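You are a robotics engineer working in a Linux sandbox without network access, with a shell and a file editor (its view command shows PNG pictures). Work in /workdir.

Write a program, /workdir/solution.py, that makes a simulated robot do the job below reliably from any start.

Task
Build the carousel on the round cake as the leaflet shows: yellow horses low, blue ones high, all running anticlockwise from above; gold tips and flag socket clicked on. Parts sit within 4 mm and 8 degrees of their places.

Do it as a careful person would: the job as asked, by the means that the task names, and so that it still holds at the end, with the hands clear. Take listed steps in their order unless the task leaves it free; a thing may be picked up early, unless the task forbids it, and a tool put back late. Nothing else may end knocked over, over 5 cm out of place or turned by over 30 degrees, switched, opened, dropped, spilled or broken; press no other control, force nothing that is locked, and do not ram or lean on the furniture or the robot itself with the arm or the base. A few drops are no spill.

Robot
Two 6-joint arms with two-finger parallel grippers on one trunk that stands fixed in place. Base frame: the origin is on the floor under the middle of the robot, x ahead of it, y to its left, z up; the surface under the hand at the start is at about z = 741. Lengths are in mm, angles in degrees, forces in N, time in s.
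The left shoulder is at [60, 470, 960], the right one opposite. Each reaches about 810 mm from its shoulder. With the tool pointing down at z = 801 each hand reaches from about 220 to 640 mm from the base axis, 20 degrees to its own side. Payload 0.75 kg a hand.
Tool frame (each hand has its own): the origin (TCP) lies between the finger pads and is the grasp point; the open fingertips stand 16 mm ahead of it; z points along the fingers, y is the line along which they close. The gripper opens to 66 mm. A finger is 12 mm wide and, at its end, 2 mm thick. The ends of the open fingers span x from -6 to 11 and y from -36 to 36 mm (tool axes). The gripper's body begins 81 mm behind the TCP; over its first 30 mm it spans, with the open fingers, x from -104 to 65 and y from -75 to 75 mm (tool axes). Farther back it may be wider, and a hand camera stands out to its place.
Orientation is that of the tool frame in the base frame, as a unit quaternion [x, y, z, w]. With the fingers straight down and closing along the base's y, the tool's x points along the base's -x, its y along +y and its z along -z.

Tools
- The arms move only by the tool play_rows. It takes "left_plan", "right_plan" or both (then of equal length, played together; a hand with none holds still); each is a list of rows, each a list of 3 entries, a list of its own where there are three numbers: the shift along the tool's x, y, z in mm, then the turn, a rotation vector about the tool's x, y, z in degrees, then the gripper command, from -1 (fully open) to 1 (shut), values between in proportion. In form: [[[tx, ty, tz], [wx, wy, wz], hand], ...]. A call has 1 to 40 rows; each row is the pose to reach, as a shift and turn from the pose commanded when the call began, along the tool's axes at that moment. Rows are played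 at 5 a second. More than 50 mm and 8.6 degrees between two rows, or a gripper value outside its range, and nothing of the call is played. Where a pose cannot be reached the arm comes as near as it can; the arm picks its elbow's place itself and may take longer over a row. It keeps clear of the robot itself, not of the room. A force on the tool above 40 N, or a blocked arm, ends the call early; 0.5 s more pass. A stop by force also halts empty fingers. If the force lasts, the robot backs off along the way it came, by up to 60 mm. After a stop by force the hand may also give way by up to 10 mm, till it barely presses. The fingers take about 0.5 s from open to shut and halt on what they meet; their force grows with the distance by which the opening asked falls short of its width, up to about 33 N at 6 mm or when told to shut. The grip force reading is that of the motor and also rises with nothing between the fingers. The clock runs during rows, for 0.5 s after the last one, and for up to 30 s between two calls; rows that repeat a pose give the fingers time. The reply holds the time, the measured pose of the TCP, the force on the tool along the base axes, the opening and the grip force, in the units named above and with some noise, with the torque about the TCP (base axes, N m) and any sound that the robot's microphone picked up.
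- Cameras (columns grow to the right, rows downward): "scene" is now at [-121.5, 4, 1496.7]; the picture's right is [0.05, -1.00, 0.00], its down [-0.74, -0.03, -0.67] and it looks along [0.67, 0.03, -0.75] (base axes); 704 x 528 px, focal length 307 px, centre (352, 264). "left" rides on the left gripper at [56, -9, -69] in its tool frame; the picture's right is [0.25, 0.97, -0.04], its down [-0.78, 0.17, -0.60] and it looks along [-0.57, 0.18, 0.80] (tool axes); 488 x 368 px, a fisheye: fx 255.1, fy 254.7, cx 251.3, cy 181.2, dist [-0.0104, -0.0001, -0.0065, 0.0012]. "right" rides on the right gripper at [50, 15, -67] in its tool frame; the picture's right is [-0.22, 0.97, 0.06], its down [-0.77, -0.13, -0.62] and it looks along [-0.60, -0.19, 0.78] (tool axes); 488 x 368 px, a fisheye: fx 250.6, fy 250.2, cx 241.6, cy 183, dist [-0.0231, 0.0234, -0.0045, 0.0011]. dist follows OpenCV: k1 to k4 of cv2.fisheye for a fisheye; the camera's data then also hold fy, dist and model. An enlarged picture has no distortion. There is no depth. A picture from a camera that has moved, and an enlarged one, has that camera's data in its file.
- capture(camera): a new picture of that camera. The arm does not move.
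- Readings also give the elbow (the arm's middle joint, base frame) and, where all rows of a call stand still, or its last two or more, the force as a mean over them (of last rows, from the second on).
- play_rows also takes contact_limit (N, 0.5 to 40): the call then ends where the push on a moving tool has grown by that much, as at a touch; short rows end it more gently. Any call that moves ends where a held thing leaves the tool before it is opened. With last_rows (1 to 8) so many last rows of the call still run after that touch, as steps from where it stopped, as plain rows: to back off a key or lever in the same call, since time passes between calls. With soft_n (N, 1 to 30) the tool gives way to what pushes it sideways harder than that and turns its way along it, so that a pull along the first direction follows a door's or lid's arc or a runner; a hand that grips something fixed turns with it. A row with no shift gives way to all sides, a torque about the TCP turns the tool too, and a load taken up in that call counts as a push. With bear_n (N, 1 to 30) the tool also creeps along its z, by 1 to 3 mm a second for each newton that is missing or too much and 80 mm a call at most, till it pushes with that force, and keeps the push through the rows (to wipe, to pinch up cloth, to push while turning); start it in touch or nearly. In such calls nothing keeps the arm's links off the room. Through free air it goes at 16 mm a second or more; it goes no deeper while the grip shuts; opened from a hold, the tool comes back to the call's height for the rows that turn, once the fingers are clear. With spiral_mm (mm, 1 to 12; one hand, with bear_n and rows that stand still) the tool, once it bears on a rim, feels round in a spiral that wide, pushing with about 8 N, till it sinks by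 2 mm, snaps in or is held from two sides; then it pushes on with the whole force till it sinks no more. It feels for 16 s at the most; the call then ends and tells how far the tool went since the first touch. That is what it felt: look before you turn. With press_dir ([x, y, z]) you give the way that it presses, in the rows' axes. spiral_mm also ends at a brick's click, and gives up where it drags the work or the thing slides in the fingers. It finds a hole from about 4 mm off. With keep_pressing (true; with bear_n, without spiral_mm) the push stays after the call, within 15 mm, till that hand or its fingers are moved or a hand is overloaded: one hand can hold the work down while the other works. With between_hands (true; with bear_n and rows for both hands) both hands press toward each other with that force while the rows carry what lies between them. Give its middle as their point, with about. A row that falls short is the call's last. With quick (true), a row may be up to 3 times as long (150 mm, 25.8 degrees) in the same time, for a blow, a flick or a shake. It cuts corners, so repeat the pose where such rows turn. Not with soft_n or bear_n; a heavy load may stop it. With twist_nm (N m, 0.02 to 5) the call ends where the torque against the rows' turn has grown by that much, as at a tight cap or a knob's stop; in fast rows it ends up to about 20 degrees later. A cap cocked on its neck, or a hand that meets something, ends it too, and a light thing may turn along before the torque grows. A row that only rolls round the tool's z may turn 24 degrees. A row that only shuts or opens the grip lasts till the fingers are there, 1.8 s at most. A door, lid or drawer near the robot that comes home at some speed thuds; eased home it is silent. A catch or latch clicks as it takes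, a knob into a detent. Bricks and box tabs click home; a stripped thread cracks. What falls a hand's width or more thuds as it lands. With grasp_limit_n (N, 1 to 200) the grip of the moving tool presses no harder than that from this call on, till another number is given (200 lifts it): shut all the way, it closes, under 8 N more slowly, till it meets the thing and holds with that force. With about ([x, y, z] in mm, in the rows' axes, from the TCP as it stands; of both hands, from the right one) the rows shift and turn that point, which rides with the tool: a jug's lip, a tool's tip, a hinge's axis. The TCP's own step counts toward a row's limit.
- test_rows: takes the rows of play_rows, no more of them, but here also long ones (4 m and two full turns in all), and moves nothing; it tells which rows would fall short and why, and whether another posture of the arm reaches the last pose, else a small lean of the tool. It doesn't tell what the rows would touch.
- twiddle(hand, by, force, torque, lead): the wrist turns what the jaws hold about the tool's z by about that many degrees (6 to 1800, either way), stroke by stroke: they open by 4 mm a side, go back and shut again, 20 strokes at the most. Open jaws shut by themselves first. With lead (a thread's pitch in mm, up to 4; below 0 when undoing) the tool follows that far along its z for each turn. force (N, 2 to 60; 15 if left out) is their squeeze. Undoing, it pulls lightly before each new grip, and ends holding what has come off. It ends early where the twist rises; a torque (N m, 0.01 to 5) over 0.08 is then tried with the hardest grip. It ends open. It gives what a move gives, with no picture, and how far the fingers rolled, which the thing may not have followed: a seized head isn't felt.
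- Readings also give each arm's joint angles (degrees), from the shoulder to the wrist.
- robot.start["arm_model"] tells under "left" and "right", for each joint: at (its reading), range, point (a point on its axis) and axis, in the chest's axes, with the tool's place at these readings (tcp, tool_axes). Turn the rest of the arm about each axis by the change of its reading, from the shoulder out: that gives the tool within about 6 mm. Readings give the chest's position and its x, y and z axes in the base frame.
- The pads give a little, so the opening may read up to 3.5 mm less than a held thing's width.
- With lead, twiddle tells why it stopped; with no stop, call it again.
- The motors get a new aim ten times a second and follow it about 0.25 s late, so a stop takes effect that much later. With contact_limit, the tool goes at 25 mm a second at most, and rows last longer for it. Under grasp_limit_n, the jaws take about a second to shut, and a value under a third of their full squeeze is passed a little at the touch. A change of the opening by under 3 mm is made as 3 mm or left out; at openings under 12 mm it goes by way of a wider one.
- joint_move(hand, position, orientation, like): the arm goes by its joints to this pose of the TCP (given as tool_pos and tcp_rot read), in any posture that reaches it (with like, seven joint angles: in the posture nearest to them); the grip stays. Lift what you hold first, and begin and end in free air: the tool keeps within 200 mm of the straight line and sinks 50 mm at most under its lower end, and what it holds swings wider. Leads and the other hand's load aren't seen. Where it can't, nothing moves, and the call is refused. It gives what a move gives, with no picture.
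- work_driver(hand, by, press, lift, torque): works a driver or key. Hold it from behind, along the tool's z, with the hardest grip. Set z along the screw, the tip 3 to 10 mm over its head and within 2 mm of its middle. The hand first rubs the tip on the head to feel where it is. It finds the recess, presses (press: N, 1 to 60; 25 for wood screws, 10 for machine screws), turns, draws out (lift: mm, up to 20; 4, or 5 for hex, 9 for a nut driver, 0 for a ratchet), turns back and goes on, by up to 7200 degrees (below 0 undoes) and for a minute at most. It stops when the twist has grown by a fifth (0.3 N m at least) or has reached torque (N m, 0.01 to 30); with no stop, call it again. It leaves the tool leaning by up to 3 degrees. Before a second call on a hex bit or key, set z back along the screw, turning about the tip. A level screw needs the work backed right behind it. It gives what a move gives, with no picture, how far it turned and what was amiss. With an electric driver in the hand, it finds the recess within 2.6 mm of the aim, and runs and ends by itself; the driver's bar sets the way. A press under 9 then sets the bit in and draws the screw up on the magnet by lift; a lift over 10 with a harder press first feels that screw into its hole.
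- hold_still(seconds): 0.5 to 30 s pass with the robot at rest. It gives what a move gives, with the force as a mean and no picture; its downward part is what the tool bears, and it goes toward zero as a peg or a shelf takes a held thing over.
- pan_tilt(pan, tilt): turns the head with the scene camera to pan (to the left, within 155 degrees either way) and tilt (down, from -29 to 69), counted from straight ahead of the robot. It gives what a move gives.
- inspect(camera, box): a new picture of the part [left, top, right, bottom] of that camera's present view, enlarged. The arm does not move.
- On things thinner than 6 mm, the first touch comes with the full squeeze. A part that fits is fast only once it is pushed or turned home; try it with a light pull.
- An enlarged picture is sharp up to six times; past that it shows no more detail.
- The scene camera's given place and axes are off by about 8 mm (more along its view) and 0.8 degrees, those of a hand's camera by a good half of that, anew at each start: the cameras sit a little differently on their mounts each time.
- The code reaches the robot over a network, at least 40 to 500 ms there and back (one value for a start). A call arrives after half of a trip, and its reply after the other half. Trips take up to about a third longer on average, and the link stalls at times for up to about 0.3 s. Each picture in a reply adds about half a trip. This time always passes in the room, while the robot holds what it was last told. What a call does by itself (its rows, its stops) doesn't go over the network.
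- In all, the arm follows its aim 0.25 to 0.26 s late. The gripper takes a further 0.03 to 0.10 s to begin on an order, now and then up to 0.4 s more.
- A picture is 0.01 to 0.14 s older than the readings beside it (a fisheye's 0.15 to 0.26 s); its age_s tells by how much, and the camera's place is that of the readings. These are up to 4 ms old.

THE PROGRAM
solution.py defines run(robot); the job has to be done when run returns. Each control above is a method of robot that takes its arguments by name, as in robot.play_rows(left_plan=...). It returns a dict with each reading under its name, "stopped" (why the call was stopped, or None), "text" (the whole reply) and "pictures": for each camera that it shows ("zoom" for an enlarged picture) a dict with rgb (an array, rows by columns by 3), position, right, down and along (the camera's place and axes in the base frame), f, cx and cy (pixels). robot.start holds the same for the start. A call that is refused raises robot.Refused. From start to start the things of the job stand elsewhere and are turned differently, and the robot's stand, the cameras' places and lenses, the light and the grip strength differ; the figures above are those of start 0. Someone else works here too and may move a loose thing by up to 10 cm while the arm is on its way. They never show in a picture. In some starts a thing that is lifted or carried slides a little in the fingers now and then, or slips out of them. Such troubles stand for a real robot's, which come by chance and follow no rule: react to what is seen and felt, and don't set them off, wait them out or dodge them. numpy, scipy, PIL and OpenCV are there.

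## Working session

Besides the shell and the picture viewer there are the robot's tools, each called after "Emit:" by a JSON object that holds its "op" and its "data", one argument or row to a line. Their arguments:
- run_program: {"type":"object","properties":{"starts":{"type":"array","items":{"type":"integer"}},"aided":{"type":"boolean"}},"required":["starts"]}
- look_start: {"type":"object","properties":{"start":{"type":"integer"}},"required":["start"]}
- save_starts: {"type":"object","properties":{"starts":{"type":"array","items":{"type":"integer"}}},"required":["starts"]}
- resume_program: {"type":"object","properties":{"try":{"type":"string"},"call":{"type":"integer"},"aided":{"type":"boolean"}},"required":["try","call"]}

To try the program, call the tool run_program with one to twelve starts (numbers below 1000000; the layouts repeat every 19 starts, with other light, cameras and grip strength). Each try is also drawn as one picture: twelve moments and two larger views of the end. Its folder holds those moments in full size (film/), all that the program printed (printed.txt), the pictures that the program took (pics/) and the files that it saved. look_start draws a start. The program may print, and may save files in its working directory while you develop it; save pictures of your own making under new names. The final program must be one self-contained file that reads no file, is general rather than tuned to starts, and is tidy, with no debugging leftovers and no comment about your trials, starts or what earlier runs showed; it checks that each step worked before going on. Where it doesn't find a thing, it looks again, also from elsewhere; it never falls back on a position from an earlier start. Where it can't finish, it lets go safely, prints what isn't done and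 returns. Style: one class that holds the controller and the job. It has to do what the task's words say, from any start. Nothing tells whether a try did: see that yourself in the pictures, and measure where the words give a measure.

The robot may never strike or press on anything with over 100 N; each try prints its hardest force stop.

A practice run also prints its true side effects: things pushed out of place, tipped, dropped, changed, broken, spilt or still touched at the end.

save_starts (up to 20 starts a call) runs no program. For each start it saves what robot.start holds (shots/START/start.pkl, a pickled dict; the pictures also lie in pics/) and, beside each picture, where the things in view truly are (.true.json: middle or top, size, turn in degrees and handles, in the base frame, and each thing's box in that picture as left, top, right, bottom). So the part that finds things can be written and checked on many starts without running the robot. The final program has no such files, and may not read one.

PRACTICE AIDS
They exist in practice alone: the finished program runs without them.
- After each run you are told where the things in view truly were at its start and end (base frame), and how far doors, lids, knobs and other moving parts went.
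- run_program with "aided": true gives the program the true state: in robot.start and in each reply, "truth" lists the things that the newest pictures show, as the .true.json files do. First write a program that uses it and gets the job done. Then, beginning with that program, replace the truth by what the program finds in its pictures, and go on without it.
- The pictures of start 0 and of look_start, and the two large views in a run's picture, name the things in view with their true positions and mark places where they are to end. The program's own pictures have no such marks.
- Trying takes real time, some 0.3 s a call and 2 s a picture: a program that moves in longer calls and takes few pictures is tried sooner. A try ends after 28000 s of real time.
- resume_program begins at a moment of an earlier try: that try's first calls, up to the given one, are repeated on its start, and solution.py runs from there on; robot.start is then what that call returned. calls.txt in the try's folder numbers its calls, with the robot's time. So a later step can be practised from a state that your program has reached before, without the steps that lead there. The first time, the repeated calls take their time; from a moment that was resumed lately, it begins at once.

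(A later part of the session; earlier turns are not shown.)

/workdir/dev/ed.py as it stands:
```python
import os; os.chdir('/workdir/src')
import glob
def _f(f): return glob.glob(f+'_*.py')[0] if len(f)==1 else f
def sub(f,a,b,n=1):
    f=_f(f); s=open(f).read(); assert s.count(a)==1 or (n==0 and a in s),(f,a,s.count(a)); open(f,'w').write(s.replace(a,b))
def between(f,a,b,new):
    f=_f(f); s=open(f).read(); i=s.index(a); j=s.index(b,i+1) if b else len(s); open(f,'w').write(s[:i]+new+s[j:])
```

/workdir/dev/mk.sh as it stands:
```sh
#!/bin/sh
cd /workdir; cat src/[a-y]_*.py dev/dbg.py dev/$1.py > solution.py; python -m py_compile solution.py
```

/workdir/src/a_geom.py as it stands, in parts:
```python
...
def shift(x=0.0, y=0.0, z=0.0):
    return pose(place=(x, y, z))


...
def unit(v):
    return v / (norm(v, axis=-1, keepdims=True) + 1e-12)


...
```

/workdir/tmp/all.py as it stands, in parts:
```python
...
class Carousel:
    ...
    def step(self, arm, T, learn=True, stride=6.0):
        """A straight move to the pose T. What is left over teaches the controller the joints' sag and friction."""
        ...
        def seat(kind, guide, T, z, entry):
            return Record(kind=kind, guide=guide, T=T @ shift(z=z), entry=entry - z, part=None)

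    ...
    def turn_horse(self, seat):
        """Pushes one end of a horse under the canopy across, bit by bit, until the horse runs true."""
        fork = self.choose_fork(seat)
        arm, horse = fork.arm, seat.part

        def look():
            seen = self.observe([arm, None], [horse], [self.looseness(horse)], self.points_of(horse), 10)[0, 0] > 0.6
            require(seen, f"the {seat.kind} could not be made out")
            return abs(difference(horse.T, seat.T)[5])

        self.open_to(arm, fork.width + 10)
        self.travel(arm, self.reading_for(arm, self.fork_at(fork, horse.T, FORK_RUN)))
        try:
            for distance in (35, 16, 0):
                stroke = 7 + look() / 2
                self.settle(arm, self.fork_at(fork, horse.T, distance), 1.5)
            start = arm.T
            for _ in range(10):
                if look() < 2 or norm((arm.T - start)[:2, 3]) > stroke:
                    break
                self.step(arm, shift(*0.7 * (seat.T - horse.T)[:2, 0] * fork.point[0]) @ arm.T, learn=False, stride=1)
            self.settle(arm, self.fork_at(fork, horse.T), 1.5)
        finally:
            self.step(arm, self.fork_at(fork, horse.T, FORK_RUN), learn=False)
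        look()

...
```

```bash
cd /workdir; cat runs/039*/debug.txt; cat src/n_travel.py src/p_plan.py
```

```text
replay differs [np.float64(0.35), np.float64(0.53)]
  rev canopy [ 0.5 -0.8  0.3 -0.  -0.2 -0.7] [0.8 0.9 1. ]
  rev tip [-0.1  0.   1.2  1.  -1.8  0. ] [0.  0.9 0.6]
  rev tip [ 1.5 -3.2  1.1  1.6 -2.5  0. ] [0.8 0.  0.5]
  rev tip [-1.3  0.6  1.1  0.9  0.1  0. ] [0.9 0.9 0.4]
  rev tip [ 1.5  0.9  0.9  0.1  0.2 -0. ] [0.5 0.8 0.7]
  rev socket [-0.1 -0.3  2.3 -0.2  0.  -0. ] [0.7 0.8 0.5]
  rev flag [-0.1 -0.9  0.2 -4.6 -0.3  1.1] [0.9 1.  0.9]
  rev yellow horse [ 1.2 -1.4  1.2  0.1  0.2  1.3] [0.8 1.  0. ]
  rev yellow horse [-0.9  0.   1.  -0.  -0.5  0.1] [0.9 1.  1. ]
  rev blue horse [ 0.1 -1.2  1.3  0.2 -0.2 -0.2] [1.  0.7 0. ]
BAD blue horse [ 0.4  0.4  1.  -0.2 -0.2 -6.9] [0.9 1.  1. ]
CHECKPOINT canopy 1073 1729.2
  o 1078 [ 0.2  0.6  0.8 -0.2 -0.  -7. ] [[0.94 1.  ]] -156.0 -149 [364.4  -3.2 868.3]
  o 1085 [ 0.2  0.7  0.9 -0.2  0.  -7.1] [[0.97 0.99]] -156.0 -149 [386.1   4.3 865.4]
  o 1088 [ 0.1  0.7  0.9 -0.3  0.  -7.1] [[0.97 0.99]] -156.0 -149 [403.4  10.9 865. ]
  o 1091 [-0.   0.7  1.  -0.3 -0.2 -7. ] [[0.95 0.97]] -156.0 -149 [419.5  16.  865.1]
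  o 1094 [ 0.1  0.7  0.9 -0.3 -0.1 -7.1] [[0.97 0.99]] -156.0 -149 [420.7  13.9 865.7]
  o 1097 [ 0.1  0.7  1.  -0.4 -0.1 -7. ] [[0.97 0.98]] -156.0 -149 [421.2  13.  866.7]
  o 1100 [ 0.2  0.5  0.9  0.2  0.2 -7. ] [[0.97 0.99]] -156.0 -149 [422.5  11.1 867.2]
  o 1103 [ 0.5 -0.6  1.2  1.5  0.5 -4.7] [[0.97 0.99]] -153.0 -149 [422.8   8.9 867.2]
  o 1106 [ 0.5 -1.1  1.2  1.4  0.5 -2.8] [[0.96 0.99]] -151.0 -149 [422.4   7.6 867.5]
  o 1109 [ 0.6 -1.5  1.3  0.8  0.8  0.6] [[0.97 1.  ]] -148.0 -149 [422.4   6.1 866.8]
  o 1114 [ 0.3 -1.1  1.3 -0.2  0.1  3.7] [[0.95 1.  ]] -145.0 -149 [363.9  -9.5 865.4]
turned blue horse [ 0.3 -1.1  1.3 -0.2  0.1  3.7] [[0.95 1.  ]] ([450.0, 29.0, 871.0], 0, -145.0, [849.0, 893.0])
CHECKPOINT blue horse 1114 1768.5
== turn yellow horse 8
  o 1121 [ 1.  -1.3  1.  -0.2  0.1 -7.3] [[0.96 0.  ]] 122.0 129 [504.9  91.7 849.3]
  o 1128 [ 1.  -1.2  1.  -0.2  0.1 -7.3] [[0.93 0.  ]] 122.0 129 [511.4  67.9 849. ]
  o 1132 [ 1.1 -1.   0.8 -0.1  0.1 -7.5] [[0.91 0.  ]] 122.0 129 [515.7  49.3 847.9]
  o 1135 [ 0.9 -0.9  0.5  0.1  0.2 -7.5] [[0.93 0.  ]] 122.0 129 [519.2  35.  846.5]
  o 1138 [ 0.8 -0.8  0.5  0.4  0.3 -7.6] [[0.96 0.  ]] 122.0 129 [518.1  33.4 847.3]
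  o 1141 [ 0.7 -0.8  0.5  0.5  0.1 -6.6] [[0.95 0.  ]] 123.0 129 [516.8  33.6 848.3]
  o 1144 [ 0.6 -0.8  0.2  0.3  0.1 -5.8] [[0.95 0.  ]] 124.0 129 [516.3  33.9 848.5]
  o 1147 [ 0.4 -1.   0.5  0.3 -0.  -3.9] [[0.87 0.  ]] 126.0 129 [515.9  33.2 850.3]
  o 1150 [ 0.4 -1.   0.5  0.3  0.1 -3.7] [[0.89 0.  ]] 126.0 129 [515.9  33.1 850.3]
  o 1153 [ 0.4 -1.   0.5  0.3 -0.1 -3.3] [[0.87 0.  ]] 127.0 129 [515.6  33.4 849.5]
  o 1156 [ 0.4 -1.   0.5  0.4  0.1 -3.2] [[0.88 0.  ]] 127.0 129 [515.6  33.3 849.6]
  o 1159 [ 0.4 -0.9  0.4  0.3  0.2 -3. ] [[0.89 0.  ]] 127.0 129 [515.7  33.3 849.6]
  o 1162 [ 0.4 -0.9  0.4  0.3  0.2 -3. ] [[0.88 0.  ]] 127.0 129 [515.7  33.3 849.6]
  o 1167 [ 0.6 -1.2  0.8 -0.1  0.2 -1.5] [[0.97 0.  ]] 128.0 129 [503.   93.4 847.7]
turned yellow horse [ 0.6 -1.2  0.8 -0.1  0.2 -1.5] [[0.97 0.  ]] ([533.0, 8.0, 852.0], 0, 128.0, [830.0, 874.0])
CHECKPOINT yellow horse 1167 1823.0
== turn yellow horse -8
  o 1173 [ 0.3 -1.   0.6 -0.1  0.2  6.5] [[0.97 0.  ]] 128.0 121 [502.3  92.4 845.6]
  o 1176 [ 0.2 -1.   0.7 -0.1  0.2  6.5] [[0.97 0.  ]] 128.0 121 [508.1  68.1 847.1]
  o 1179 [ 0.2 -1.   0.8 -0.   0.1  6.4] [[0.96 0.  ]] 128.0 121 [511.8  48.9 846. ]
  o 1183 [ 0.  -1.   0.4 -0.   0.2  6.2] [[0.87 0.  ]] 128.0 121 [516.3  33.2 847.3]
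  o 1186 [ 0.1 -0.9  0.2  0.   0.2  6.4] [[0.84 0.  ]] 128.0 121 [519.3  34.8 846.7]
  o 1189 [ 0.  -0.9  0.6 -0.   0.2  6.3] [[0.87 0.  ]] 128.0 121 [521.2  36.1 845.5]
  o 1192 [ 0.  -1.   0.4 -0.1  0.3  3.2] [[0.81 0.  ]] 126.0 121 [523.2  37.6 844.9]
  o 1195 [ 0.3 -0.8  0.6  0.   0.3  0.7] [[0.8 0. ]] 122.0 121 [524.3  38.3 845.7]
  o 1200 [ 0.2 -1.   0.1  0.2  0.1 -0. ] [[0.9 0. ]] 122.0 121 [502.   92.9 846.2]
turned yellow horse [ 0.2 -1.   0.1  0.2  0.1 -0. ] [[0.9 0. ]] ([533.0, 8.0, 852.0], 0, 122.0, [830.0, 874.0])
CHECKPOINT yellow horse 1200 1861.0
== turn yellow horse 8
  o 1206 [-1.1  0.4  0.9  0.  -0.1 -7.6] [[0.95 1.  ]] -58.0 -51 [365.2   9.5 849.6]
  o 1212 [-1.1  0.3  1.  -0.  -0.1 -7.7] [[0.96 1.  ]] -58.0 -51 [381.7  -3.9 849.1]
  o 1215 [-1.1  0.3  1.1  0.  -0.1 -7.7] [[0.98 1.  ]] -58.0 -51 [395.1 -17.1 849.2]
  o 1218 [-0.9  0.3  0.8  0.  -0.2 -7.7] [[0.94 0.99]] -58.0 -51 [406.3 -28.  849.3]
  o 1221 [-0.9  0.3  0.9  0.1 -0.4 -7.7] [[0.93 0.96]] -58.0 -51 [405.6 -30.1 850.5]
  o 1224 [-1.1  0.4  1.1  0.2 -0.7 -7.6] [[0.95 1.  ]] -58.0 -51 [404.9 -32.1 851.5]
  o 1227 [-1.2  0.   1.   0.1 -0.2 -5.2] [[0.95 0.97]] -56.0 -51 [404.3 -33.4 852.1]
  o 1230 [-1.2 -0.1  1.   0.3 -0.2 -3. ] [[0.9  0.97]] -54.0 -51 [404.2 -34.8 853.2]
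  o 1233 [-1.1 -0.4  1.   0.  -0.1 -2.2] [[0.93 0.97]] -53.0 -51 [403.3 -34.8 852.7]
  o 1236 [-1.1 -0.3  1.  -0.  -0.2 -2.1] [[0.93 0.98]] -53.0 -51 [403.6 -35.  852.6]
  o 1239 [-1.1 -0.3  0.9  0.  -0.1 -2. ] [[0.93 0.97]] -53.0 -51 [403.5 -35.1 852.7]
  o 1245 [-1.3 -0.4  1.2  0.1 -0.4 -0.1] [[0.97 0.95]] -51.0 -51 [360.1   8.3 849.5]
turned yellow horse [-1.3 -0.4  1.2  0.1 -0.4 -0.1] [[0.97 0.95]] ([427.0, -55.0, 852.0], 0, -51.0, [830.0, 874.0])
CHECKPOINT yellow horse 1245 1908.8
== turn yellow horse -8
  o 1251 [-1.1 -0.3  1.   0.1 -0.5  8.2] [[0.95 0.94]] -51.0 -59 [355.9   3.2 848. ]
  o 1255 [-1.3 -0.3  1.3  0.1 -0.5  8. ] [[0.93 0.95]] -51.0 -59 [374.2 -12.8 849. ]
  o 1259 [-1.4 -0.2  1.5  0.2 -0.4  8. ] [[0.87 0.94]] -51.0 -59 [388.5 -23.6 848. ]
  o 1262 [-1.2 -0.3  1.2  0.1 -0.5  8.1] [[0.9  0.94]] -51.0 -59 [402.2 -30.4 848.2]
  o 1265 [-1.3 -0.4  1.3  0.2 -0.1  8.1] [[0.83 0.92]] -51.0 -59 [403.3 -27.7 846.2]
  o 1268 [-1.1 -0.3  1.2  0.1 -0.4  7.9] [[0.9  0.91]] -51.0 -59 [405.  -26.8 846.2]
  o 1271 [-0.5 -0.2  1.6  0.2 -0.2  3.8] [[0.89 0.92]] -55.0 -59 [407.2 -25.7 846.8]
  o 1274 [-0.3 -0.2  1.8  0.1 -0.5  2.1] [[0.9  0.91]] -57.0 -59 [408.2 -25.4 846.9]
  o 1277 [-0.1 -0.2  1.7  0.2 -0.3  2.2] [[0.89 0.93]] -57.0 -59 [408.3 -25.5 847. ]
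  o 1280 [-0.1 -0.2  1.7  0.2 -0.2  2.1] [[0.86 0.91]] -57.0 -59 [408.6 -25.7 847. ]
  o 1283 [-0.1 -0.   1.9  0.4 -0.4  1.4] [[0.86 0.91]] -58.0 -59 [410.1 -25.9 847.3]
  o 1287 [-0.  -0.1  2.2  0.  -0.2 -2.1] [[0.95 0.91]] -61.0 -59 [357.7   5.9 848.8]
turned yellow horse [-0.  -0.1  2.2  0.  -0.2 -2.1] [[0.95 0.91]] ([430.0, -54.0, 852.0], 0, -61.0, [830.0, 874.0])
CHECKPOINT yellow horse 1287 1952.7
 JUDGE colu r0 a-31 z89 t0 | pole r61 a1 z71 t1 | spac r61 a-1 z39 t0 | hors r60 a1 z68 t0 y-2 | pole r61 a-1 z71 t2 | spac r62 a0 z49 t0 | hors r60 a0 z87 t0 y4 | spac r62 a0 z39 t0 | hors r60 a-1 z68 t0 y1 | pole r61 a1 z71 t1 | spac r61 a1 z49 t0 | hors r62 a0 z87 t0 y1 | cano r1 a14 z144 t0 y0 | flag r3 a-31 z208 t5 y1 | tip r61 a-4 z141 t2
    # ------------------------------------------------------------ travelling

    def hand_body(self, arm):
        return Record(T=arm.T, pieces=finger_shape(arm.opening) + arm.palm)

    def finger_points(self, opening):
        one = self.finger_skin + [0, opening / 2, 0]
        return np.r_[one, one * [1, -1, 1]]

    def other(self, arm):
        return self.arms[arm is self.arms[0]]

    def space(self, left_out=(), for_fingers=False):
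        """The maps of free space, leaving out what is held and the given parts. Fingers may come close to the ground."""
        things = without(self.parts + self.pegs, *left_out, *(arm.held for arm in self.arms))
        if for_fingers:
            return np.maximum(with_margins(height_map(things, 0)), self.ground[..., None] - 1.5)
        return with_margins(height_map(things, self.ground))

    def arm_points(self, arm, q):
        _, elbow, wrist, _ = links(arm.hand, q)
        return np.r_[apply(true_pose(arm.hand, q, arm.flaws), self.moving_points(arm)[::13]), np.linspace(elbow[:3, 3], wrist[:3, 3], 10)]

    def gap_between_arms(self, arm, q, other_q):
        return cdist(self.arm_points(arm, q), self.arm_points(self.other(arm), other_q)).min()

    def moving_points(self, arm):
        """The skin of the hand and of what it holds, in the tool's frame."""
        points = np.r_[arm.palm_skin, self.finger_points(arm.opening)]
        return np.r_[points, apply(arm.grasp, self.skins[arm.held.kind])] if arm.held else points

    def route(self, arm, goal):
        """Postures that lead to the goal: up as far as needed, across, and down."""
        maps, points, other = self.space(), self.moving_points(arm), self.other(arm).q
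        least_gap = min(ARM_GAP, self.gap_between_arms(arm, arm.q, other)) - 8

        def room(q):
            return clearance(maps, apply(true_pose(arm.hand, q, arm.flaws), points))

        def apart(q):
            return self.gap_between_arms(arm, q, other) > least_gap

        def ladder(q, slant):
            rungs, T = [q], tool_pose(arm.hand, q)
            direction = unit(UP + slant[0] * circle(-1, 0, q[0]) + slant[1] * circle(1, 0, q[0] + 90))
            for height in range(20, 300, 20):
                rung = joints_for(arm.hand, within_reach(arm.hand, shift(*height * direction) @ T))
                rung = np.clip(rung, np.minimum(JOINT_LOW, q), np.maximum(JOINT_HIGH, q))
                if abs(rung - rungs[-1]).max() > 30 or room(rung) < min(room(q), 6) or not apart(rung):
                    break
                rungs.append(rung)
            return rungs

        for slant in [(0, 0), (1, 0), (0.5, 1), (0.5, -1), (4, 0)] if apart(goal) else []:
            up, down = ladder(arm.q, slant), ladder(goal, slant)
            choices = sorted(product(range(len(up)), range(len(down))), key=sum)
            for margin, by_way_of, (i, j) in product((13.5, 9), ([], [PARKED]), choices):
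                corners = [up[i], *by_way_of, down[j]]
                way = np.concatenate([np.linspace(a, b, int(max(abs(b - a) / [1.2, 1.2, 1.5, 4, 4, 6])) + 2)
                                      for a, b in zip(corners, corners[1:])])
                if all(room(q) >= margin for q in [*corners, *way[::6], *way]) and all(map(apart, way[::2])):
                    return up[1:i + 1] + by_way_of + down[j::-1]
        return None

    def travel(self, arm, goal):
        arm.bias = np.zeros(6)
        way = self.route(arm, goal)
        require(way, f"the {arm.hand} arm found no free way")
        self.glide(arm, way)
        require(abs(arm.q - goal).max() < 4, f"the {arm.hand} arm did not arrive")

    def withdraw(self, arm):
        """Lifts the hand straight up until it is clear of everything."""
        maps, points = self.space(), apply(arm.T, self.moving_points(arm))
        rise = 0
        while clearance(maps, points + rise * UP) < 9 and joint_room(joints_for(arm.hand, shift(z=rise + 5) @ arm.T)) > -3:
            rise += 5
        if rise:
            self.step(arm, shift(z=rise) @ arm.T, learn=False, stride=8)

    def clear_hands(self):
        """Takes both arms out of the work and out of the head's view."""
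        for arm in self.arms:
            self.withdraw(arm)
        for arm in sorted(self.arms, key=lambda arm: self.route(arm, PARKED) is None):
            if arm.command is not PARKED:
                way = self.route(arm, PARKED)
                require(way, f"the {arm.hand} arm found no way back")
                arm.bias = np.zeros(6)
                self.glide(arm, way)
                self.park(arm)

    def build_models(self):
        self.shapes = {kind: resized(pieces, self.scale) for kind, pieces in SHAPES.items()}
        self.skins = {kind: skin(pieces, 4) for kind, pieces in self.shapes.items()}
        self.middles = {kind: (points.min(0) + points.max(0)) / 2 for kind, points in self.skins.items()}
        self.holds = {kind: holds_of(kind, self.scale) for kind in KIT}
        self.finger_skin = skin(finger_shape(0)[1:], 5)
        for arm in self.arms:
            arm.palm = palm_shape(arm.mount)
            arm.palm_skin = skin(arm.palm, 8)
        self.cake.pieces = resized(CAKE_SHAPE, self.scale)
        self.table = self.cake.T[2, 3] - CAKE_HEIGHT * self.scale
        self.backdrop = Record(T=shift(*self.cake.T[:2, 3], self.table), pieces=BACKDROP_SHAPE)


    # ------------------------------------------------------------ planning

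    def height(self, kind):
        return 2 * self.middles[kind][2]

    def list_seats(self):
        """The places of all parts in the leaflet's order; each rests on or in the guide."""
        def seat(kind, guide, T, z, entry):
            return Record(kind=kind, guide=guide, T=T @ shift(z=z), entry=entry - z, part=None)

        def hole(T, *pieces):
            return Record(part=Record(T=T, pieces=resized(pieces, self.scale)))

        centre = self.cake.T
        spots = [centre @ turn("z", 90 * k) @ shift(POLE_CIRCLE * self.scale) @ turn("z", 90) for k in range(4)]
        spots.sort(key=lambda T: -norm(T[:3, 3] - SHOULDER["left"]))
        # The flag points 45 degrees clockwise of a blue horse; either pair may be blue, so it is laid toward the right arm.
        toward = [pose(T[:3, :3], centre[:3, 3]) @ turn("z", -90) for T in spots]
        first = max((0, 1), key=lambda k: abs((toward[k] @ turn("z", -45))[:3, 0] @ (centre[:3, 3] - SHOULDER["right"])))
        blue, to_blue = (first, 3 - first), toward[first]
        pole_top = self.height("pole") - HOLE_DEPTH * self.scale
        pin_top = self.height("column") - HOLE_DEPTH * self.scale
        level = CANOPY_LEVEL * self.scale
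        column = seat("column", hole(centre, bore(7.95, 0)), centre, -HOLE_DEPTH * self.scale, 0)
        poles = [seat("pole", hole(T, bore(3.15, 0), bore(5.8, 0, "white")), T, -HOLE_DEPTH * self.scale, 0) for T in spots]
        spacers = [seat("tall spacer" if k in blue else "short spacer", poles[k], spots[k], 0, pole_top) for k in range(4)]
        horses = [seat("blue horse" if k in blue else "yellow horse", poles[k], spots[k], self.height(spacers[k].kind), pole_top)
                  for k in sorted(range(4), key=blue.count)]
        canopy = seat("canopy", column, to_blue, level, pin_top)
        tips = [seat("tip", pole, T, pole_top - TIP_DEPTH * self.scale, pole_top) for pole, T in zip(poles, spots)]
        socket = seat("socket", column, centre, level + self.height("canopy"), pin_top)
        top = level + self.height("canopy") + self.height("socket")
        flag = seat("flag", socket, to_blue @ turn("z", -45), top - FLAG_DEPTH * self.scale, top)
        self.storeys = [column, *poles, *spacers, *horses], [canopy, *tips, socket, flag]
        self.seats = [*self.storeys[0], *self.storeys[1]]

    def ease(self, arm, T, hold, site):
        """The cost of having the open hand at the pose T: the less room, the more."""
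        room = joint_room(joints_for(arm.hand, T)) if T[2, 2] < 0.1 and abs(T[2, 1]) < 0.3 else -1
        if room < 0:
            return np.inf
        palm = clearance(site.maps.palm, apply(T, arm.palm_skin))
        if palm < 4.5:
            return np.inf
        fingers = clearance(site.maps.fingers, apply(T, np.r_[self.finger_points(hold.width), self.finger_points(hold.width + 10)]))
        room = min(room, joint_room(joints_for(arm.hand, shift(z=site.rise) @ T)))
        if fingers < 1.5 or room < 0:
            return np.inf
        return 5 / fingers + 12 / palm + 10 / (room + 3)

    def maps(self, *touched):
        return Record(palm=self.space(), fingers=self.space(touched, True))

    def site_of_part(self, part, maps=None):
        """A site is where a hand takes or leaves a part: in any of the poses, coming down from so far above."""
        return Record(poses=alike_poses(part.kind, part.T, self.height(part.kind)), rise=HOVER, drops=(0,),
                      maps=maps or self.maps(part), mark=self.middle(part), blind_cost=4)

    def site_of_seat(self, seat):
        """What slides freely into its seat may be let go early; what is pressed has to be seen well."""
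        poses = alike_poses(seat.kind, seat.T, 0) + [seat.T @ turn("z", 180)] * (seat.kind == "flag")
        drops = np.arange(0, seat.entry - 12, 6) if seat.kind.split()[-1] in ("pole", "spacer", "horse") else (0,)
        return Record(poses=poses, rise=seat.entry + 15, drops=drops, maps=self.maps(seat.guide.part),
                      mark=self.top_of(seat.guide.part), blind_cost=20 if seat.kind in CLICKED else 7)

    def is_blind(self, arm, T, site):
        """Whether the part or something else hides the site's mark from the hand's camera, on the way down to the pose T."""
        eye = (shift(z=site.rise - 15) @ T @ arm.mount)[:3, 3]
        return unit(eye - site.mark)[2] > 0.93 or clearance(site.maps.fingers, np.linspace(site.mark, eye, 30)[6:]) < 3

    def best_reach(self, arm, hold, site):
        """The cheapest of a site's poses for this hold: its cost, the pose, and how far above it the hand has to stop."""
        best = Record(arm=arm, hold=hold, cost=np.inf)
        for T in site.poses:
            if self.ease(arm, shift(z=site.drops[-1]) @ T @ hold.T, hold, site) < best.cost:
                for drop in site.drops:
                    cost = drop / 10 + (drop / 35) ** 3
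                    if cost > best.cost:
                        break
                    cost += self.ease(arm, shift(z=drop) @ T @ hold.T, hold, site)
                    blind = cost < best.cost and self.is_blind(arm, T @ hold.T, site)
                    if cost + blind * site.blind_cost < best.cost:
                        best.cost, best.T, best.drop, best.blind = cost + blind * site.blind_cost, T, drop, blind
        best.cost += hold.cost / 2
        return best

    def reaches(self, kind, site):
        """For each arm and each hold, the best way to reach a part at the site."""
        return [self.best_reach(arm, hold, site) for arm in self.arms for hold in self.holds[kind]]

    def costs(self, kind, sites):
        return np.array([[reach.cost for reach in self.reaches(kind, site)] for site in sites])

    def free_spots(self, part):
        """Roomy level spots on the boards and on the table between them, rather those that both arms reach.

        Spots along the edges of the boards are added, since there a hand can come in low."""
        heights = height_map(without(self.parts, part) + self.pegs + self.lost[-3:], self.ground)
        corners = np.concatenate([cells_of(apply(board.T, board.pieces[0].points)) for board in self.boards])
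        between = cv2.fillConvexPoly(np.zeros(MAP_SIZE, np.uint8), cv2.convexHull(np.int32(corners[:, ::-1])), 1)
        level = (heights < np.minimum(self.floor, self.levels[-1]) + 0.5) & (ndimage.morphological_gradient(heights, 3) < 0.5)
        room = ndimage.distance_transform_edt(level) * CELL * between
        places = np.moveaxis(np.indices(MAP_SIZE), 0, -1) * CELL + MAP_CORNER
        far = np.max([norm(places - shoulder[:2], axis=2) for shoulder in SHOULDER.values()], 0)
        merit = (np.minimum(room, 25 if is_round(part.kind) else 45) + 60 - far / 25) * (room > 14)
        spots = []
        while len(spots) < 8 and merit.max() > 0:
            cell = np.unravel_index(merit.argmax(), merit.shape)
            spots.append(np.r_[places[cell], self.floor[cell]])
            merit[norm(places - places[cell], axis=2) < 70] = 0
        rim = (BOARD_SHAPE[0].points.max(0) * self.scale - [15, 15, 0]) * np.clip(circle(1.5, 0, range(0, 360, 30)), -1, 1)
        edges = np.concatenate([apply(board.T, rim) for board in self.boards])
        return spots + [spot for spot in edges if room[tuple(cells_of(spot))] > 10 and self.height(part.kind) < 38]

    def stages(self, part, at_seat):
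        """Sites at which a part can be put down for another hold, each with the cost of the way on to the seat.

        at_seat holds each hold's cost at the seat; the same with such stops on the way is given too."""
        maps, sites = self.maps(part), []
        rests = self.rests(part.kind, False, 20)
        if not rests or not is_upright(part.T):
            rests += self.rests(part.kind, True, 45)
        for spot, rest in product(self.free_spots(part), rests):
            T = shift(*spot - apply(rest, self.middles[part.kind]) * [1, 1, 0]) @ rest
            points = apply(T, self.skins[part.kind]) + 0.5 * UP
            under = self.ground[tuple(cells_of(points + 4 * unit(points - spot)).T)]
            if np.ptp(under) < 1 and clearance(maps.fingers, points) >= 6:
                sites.append(self.site_of_part(self.new_part(part.kind, T), maps))
        if not sites:
            return [], at_seat
        costs, onward = self.costs(part.kind, sites), at_seat
        for _ in range(3):
            from_sites = (costs + onward).min(1) + 10
            onward = np.minimum(at_seat, (costs + from_sites[:, None]).min(0))
        for site, cost in zip(sites, from_sites):
            site.onward = cost
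        return sites, onward

    def choose(self, seat):
        """The loose part for a seat and the way to take it, such that its fellows suit the other seats."""
        parts = self.loose(seat.kind)
        require(parts, f"no {seat.kind} was found")
        seats = [other for other in self.seats if other.kind == seat.kind and not other.part][:len(parts)]
        takes = [self.reaches(seat.kind, self.site_of_part(part)) for part in parts]
        at_parts = np.array([[reach.cost for reach in row] for row in takes])
        at_seats = self.costs(seat.kind, map(self.site_of_seat, seats))
        k = linear_sum_assignment(np.minimum((at_seats[:, None] + at_parts).min(2), 60))[1][0]
        totals = at_parts[k] + at_seats[0]
        if totals.min() > 16:
            k = k if at_parts[k].min() < np.inf else at_parts.min(1).argmin()
            totals = at_parts[k] + self.stages(parts[k], at_seats[0])[1]
        require(totals.min() < np.inf, f"no hand can bring the {seat.kind} to its place")
        return parts[k], takes[k][totals.argmin()]

    def lookout(self, arm, target, radius, tool_poses, dip):
        """The posture from which a hand sees round the target best, past the other hand at these poses.

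        After a setback the choice is varied. Gives None if there is no such posture."""
        worker, maps, chance = self.other(arm), self.space(), np.random.default_rng(self.setbacks)
        worker_postures = [joints_for(worker.hand, T) for T in tool_poses] + [worker.q]
        blockers = [part for part in self.parts if part is not worker.held and norm((part.T[:3, 3] - target)[:2]) > radius + 4]
        lookalikes = [part.T[:3, 3] - target for part in blockers if part.kind == "pole" and part.seated]
        blockers += [Record(T=T, pieces=self.hand_body(worker).pieces) for T in tool_poses[:1]]
        points = target + np.concatenate([circle(radius, z, range(0, 360, 60)) for z in (-4, 2, 8)])
        options = []
        for swing, slope, distance in product(range(-60, 61, 15), (12, 22, 32, 44, 56), radius + np.array([150, 190, 240, 300])):
            azimuth = bearing(target - SHOULDER[arm.hand]) + swing
            T = self.looking(arm, target, azimuth, slope, distance)
            q = joints_for(arm.hand, T)
            if joint_room(q) > 2:
                cost = abs(swing) / 150 + ((slope - dip) / 25) ** 2 + distance / 150 + min(self.setbacks, 3) * chance.random()
                cost += sum(4 * np.cos(np.radians(azimuth - bearing(target - (W @ worker.mount)[:3, 3]))) ** 4 for W in tool_poses[:1])
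                cost += 5 * any(abs(circle(1, 0, azimuth + 90) @ pole) < 16 for pole in lookalikes)
                options.append(Record(cost=cost, T=T, q=q))
        best = Record(cost=np.inf, q=None)
        for option in sorted(options, key=lambda option: option.cost):
            if (option.cost < best.cost and clearance(maps, apply(option.T, np.r_[arm.palm_skin, self.finger_points(66)])) > 10
                    and all(self.gap_between_arms(arm, option.q, q) > ARM_GAP for q in worker_postures)):
                option.cost += 8 * hidden((option.T @ arm.mount)[:3, 3], points, blockers).mean()
                best = min(best, option, key=lambda choice: choice.cost)
        return best.q
```

```bash
cd /workdir/dev; cat > e1.py <<'EOF'
from ed import *
sub('q','if look() < 2 or norm','if look() < 3.5 or norm')
sub('q','self.step(arm, shift(*0.7 * (seat.T - horse.T)[:2, 0] * fork.point[0]) @ arm.T, learn=False, stride=1)','self.step(arm, shift(*1.8 * unit((seat.T - horse.T)[:2, 0] * fork.point[0])) @ arm.T, learn=False, stride=1)')
EOF
python e1.py; grep -n "def unit" -A3 ../src/a_geom.py; sh mk.sh xa
```

```text
61:def unit(v):
62-    return v / (norm(v, axis=-1, keepdims=True) + 1e-12)
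63-
64-
```

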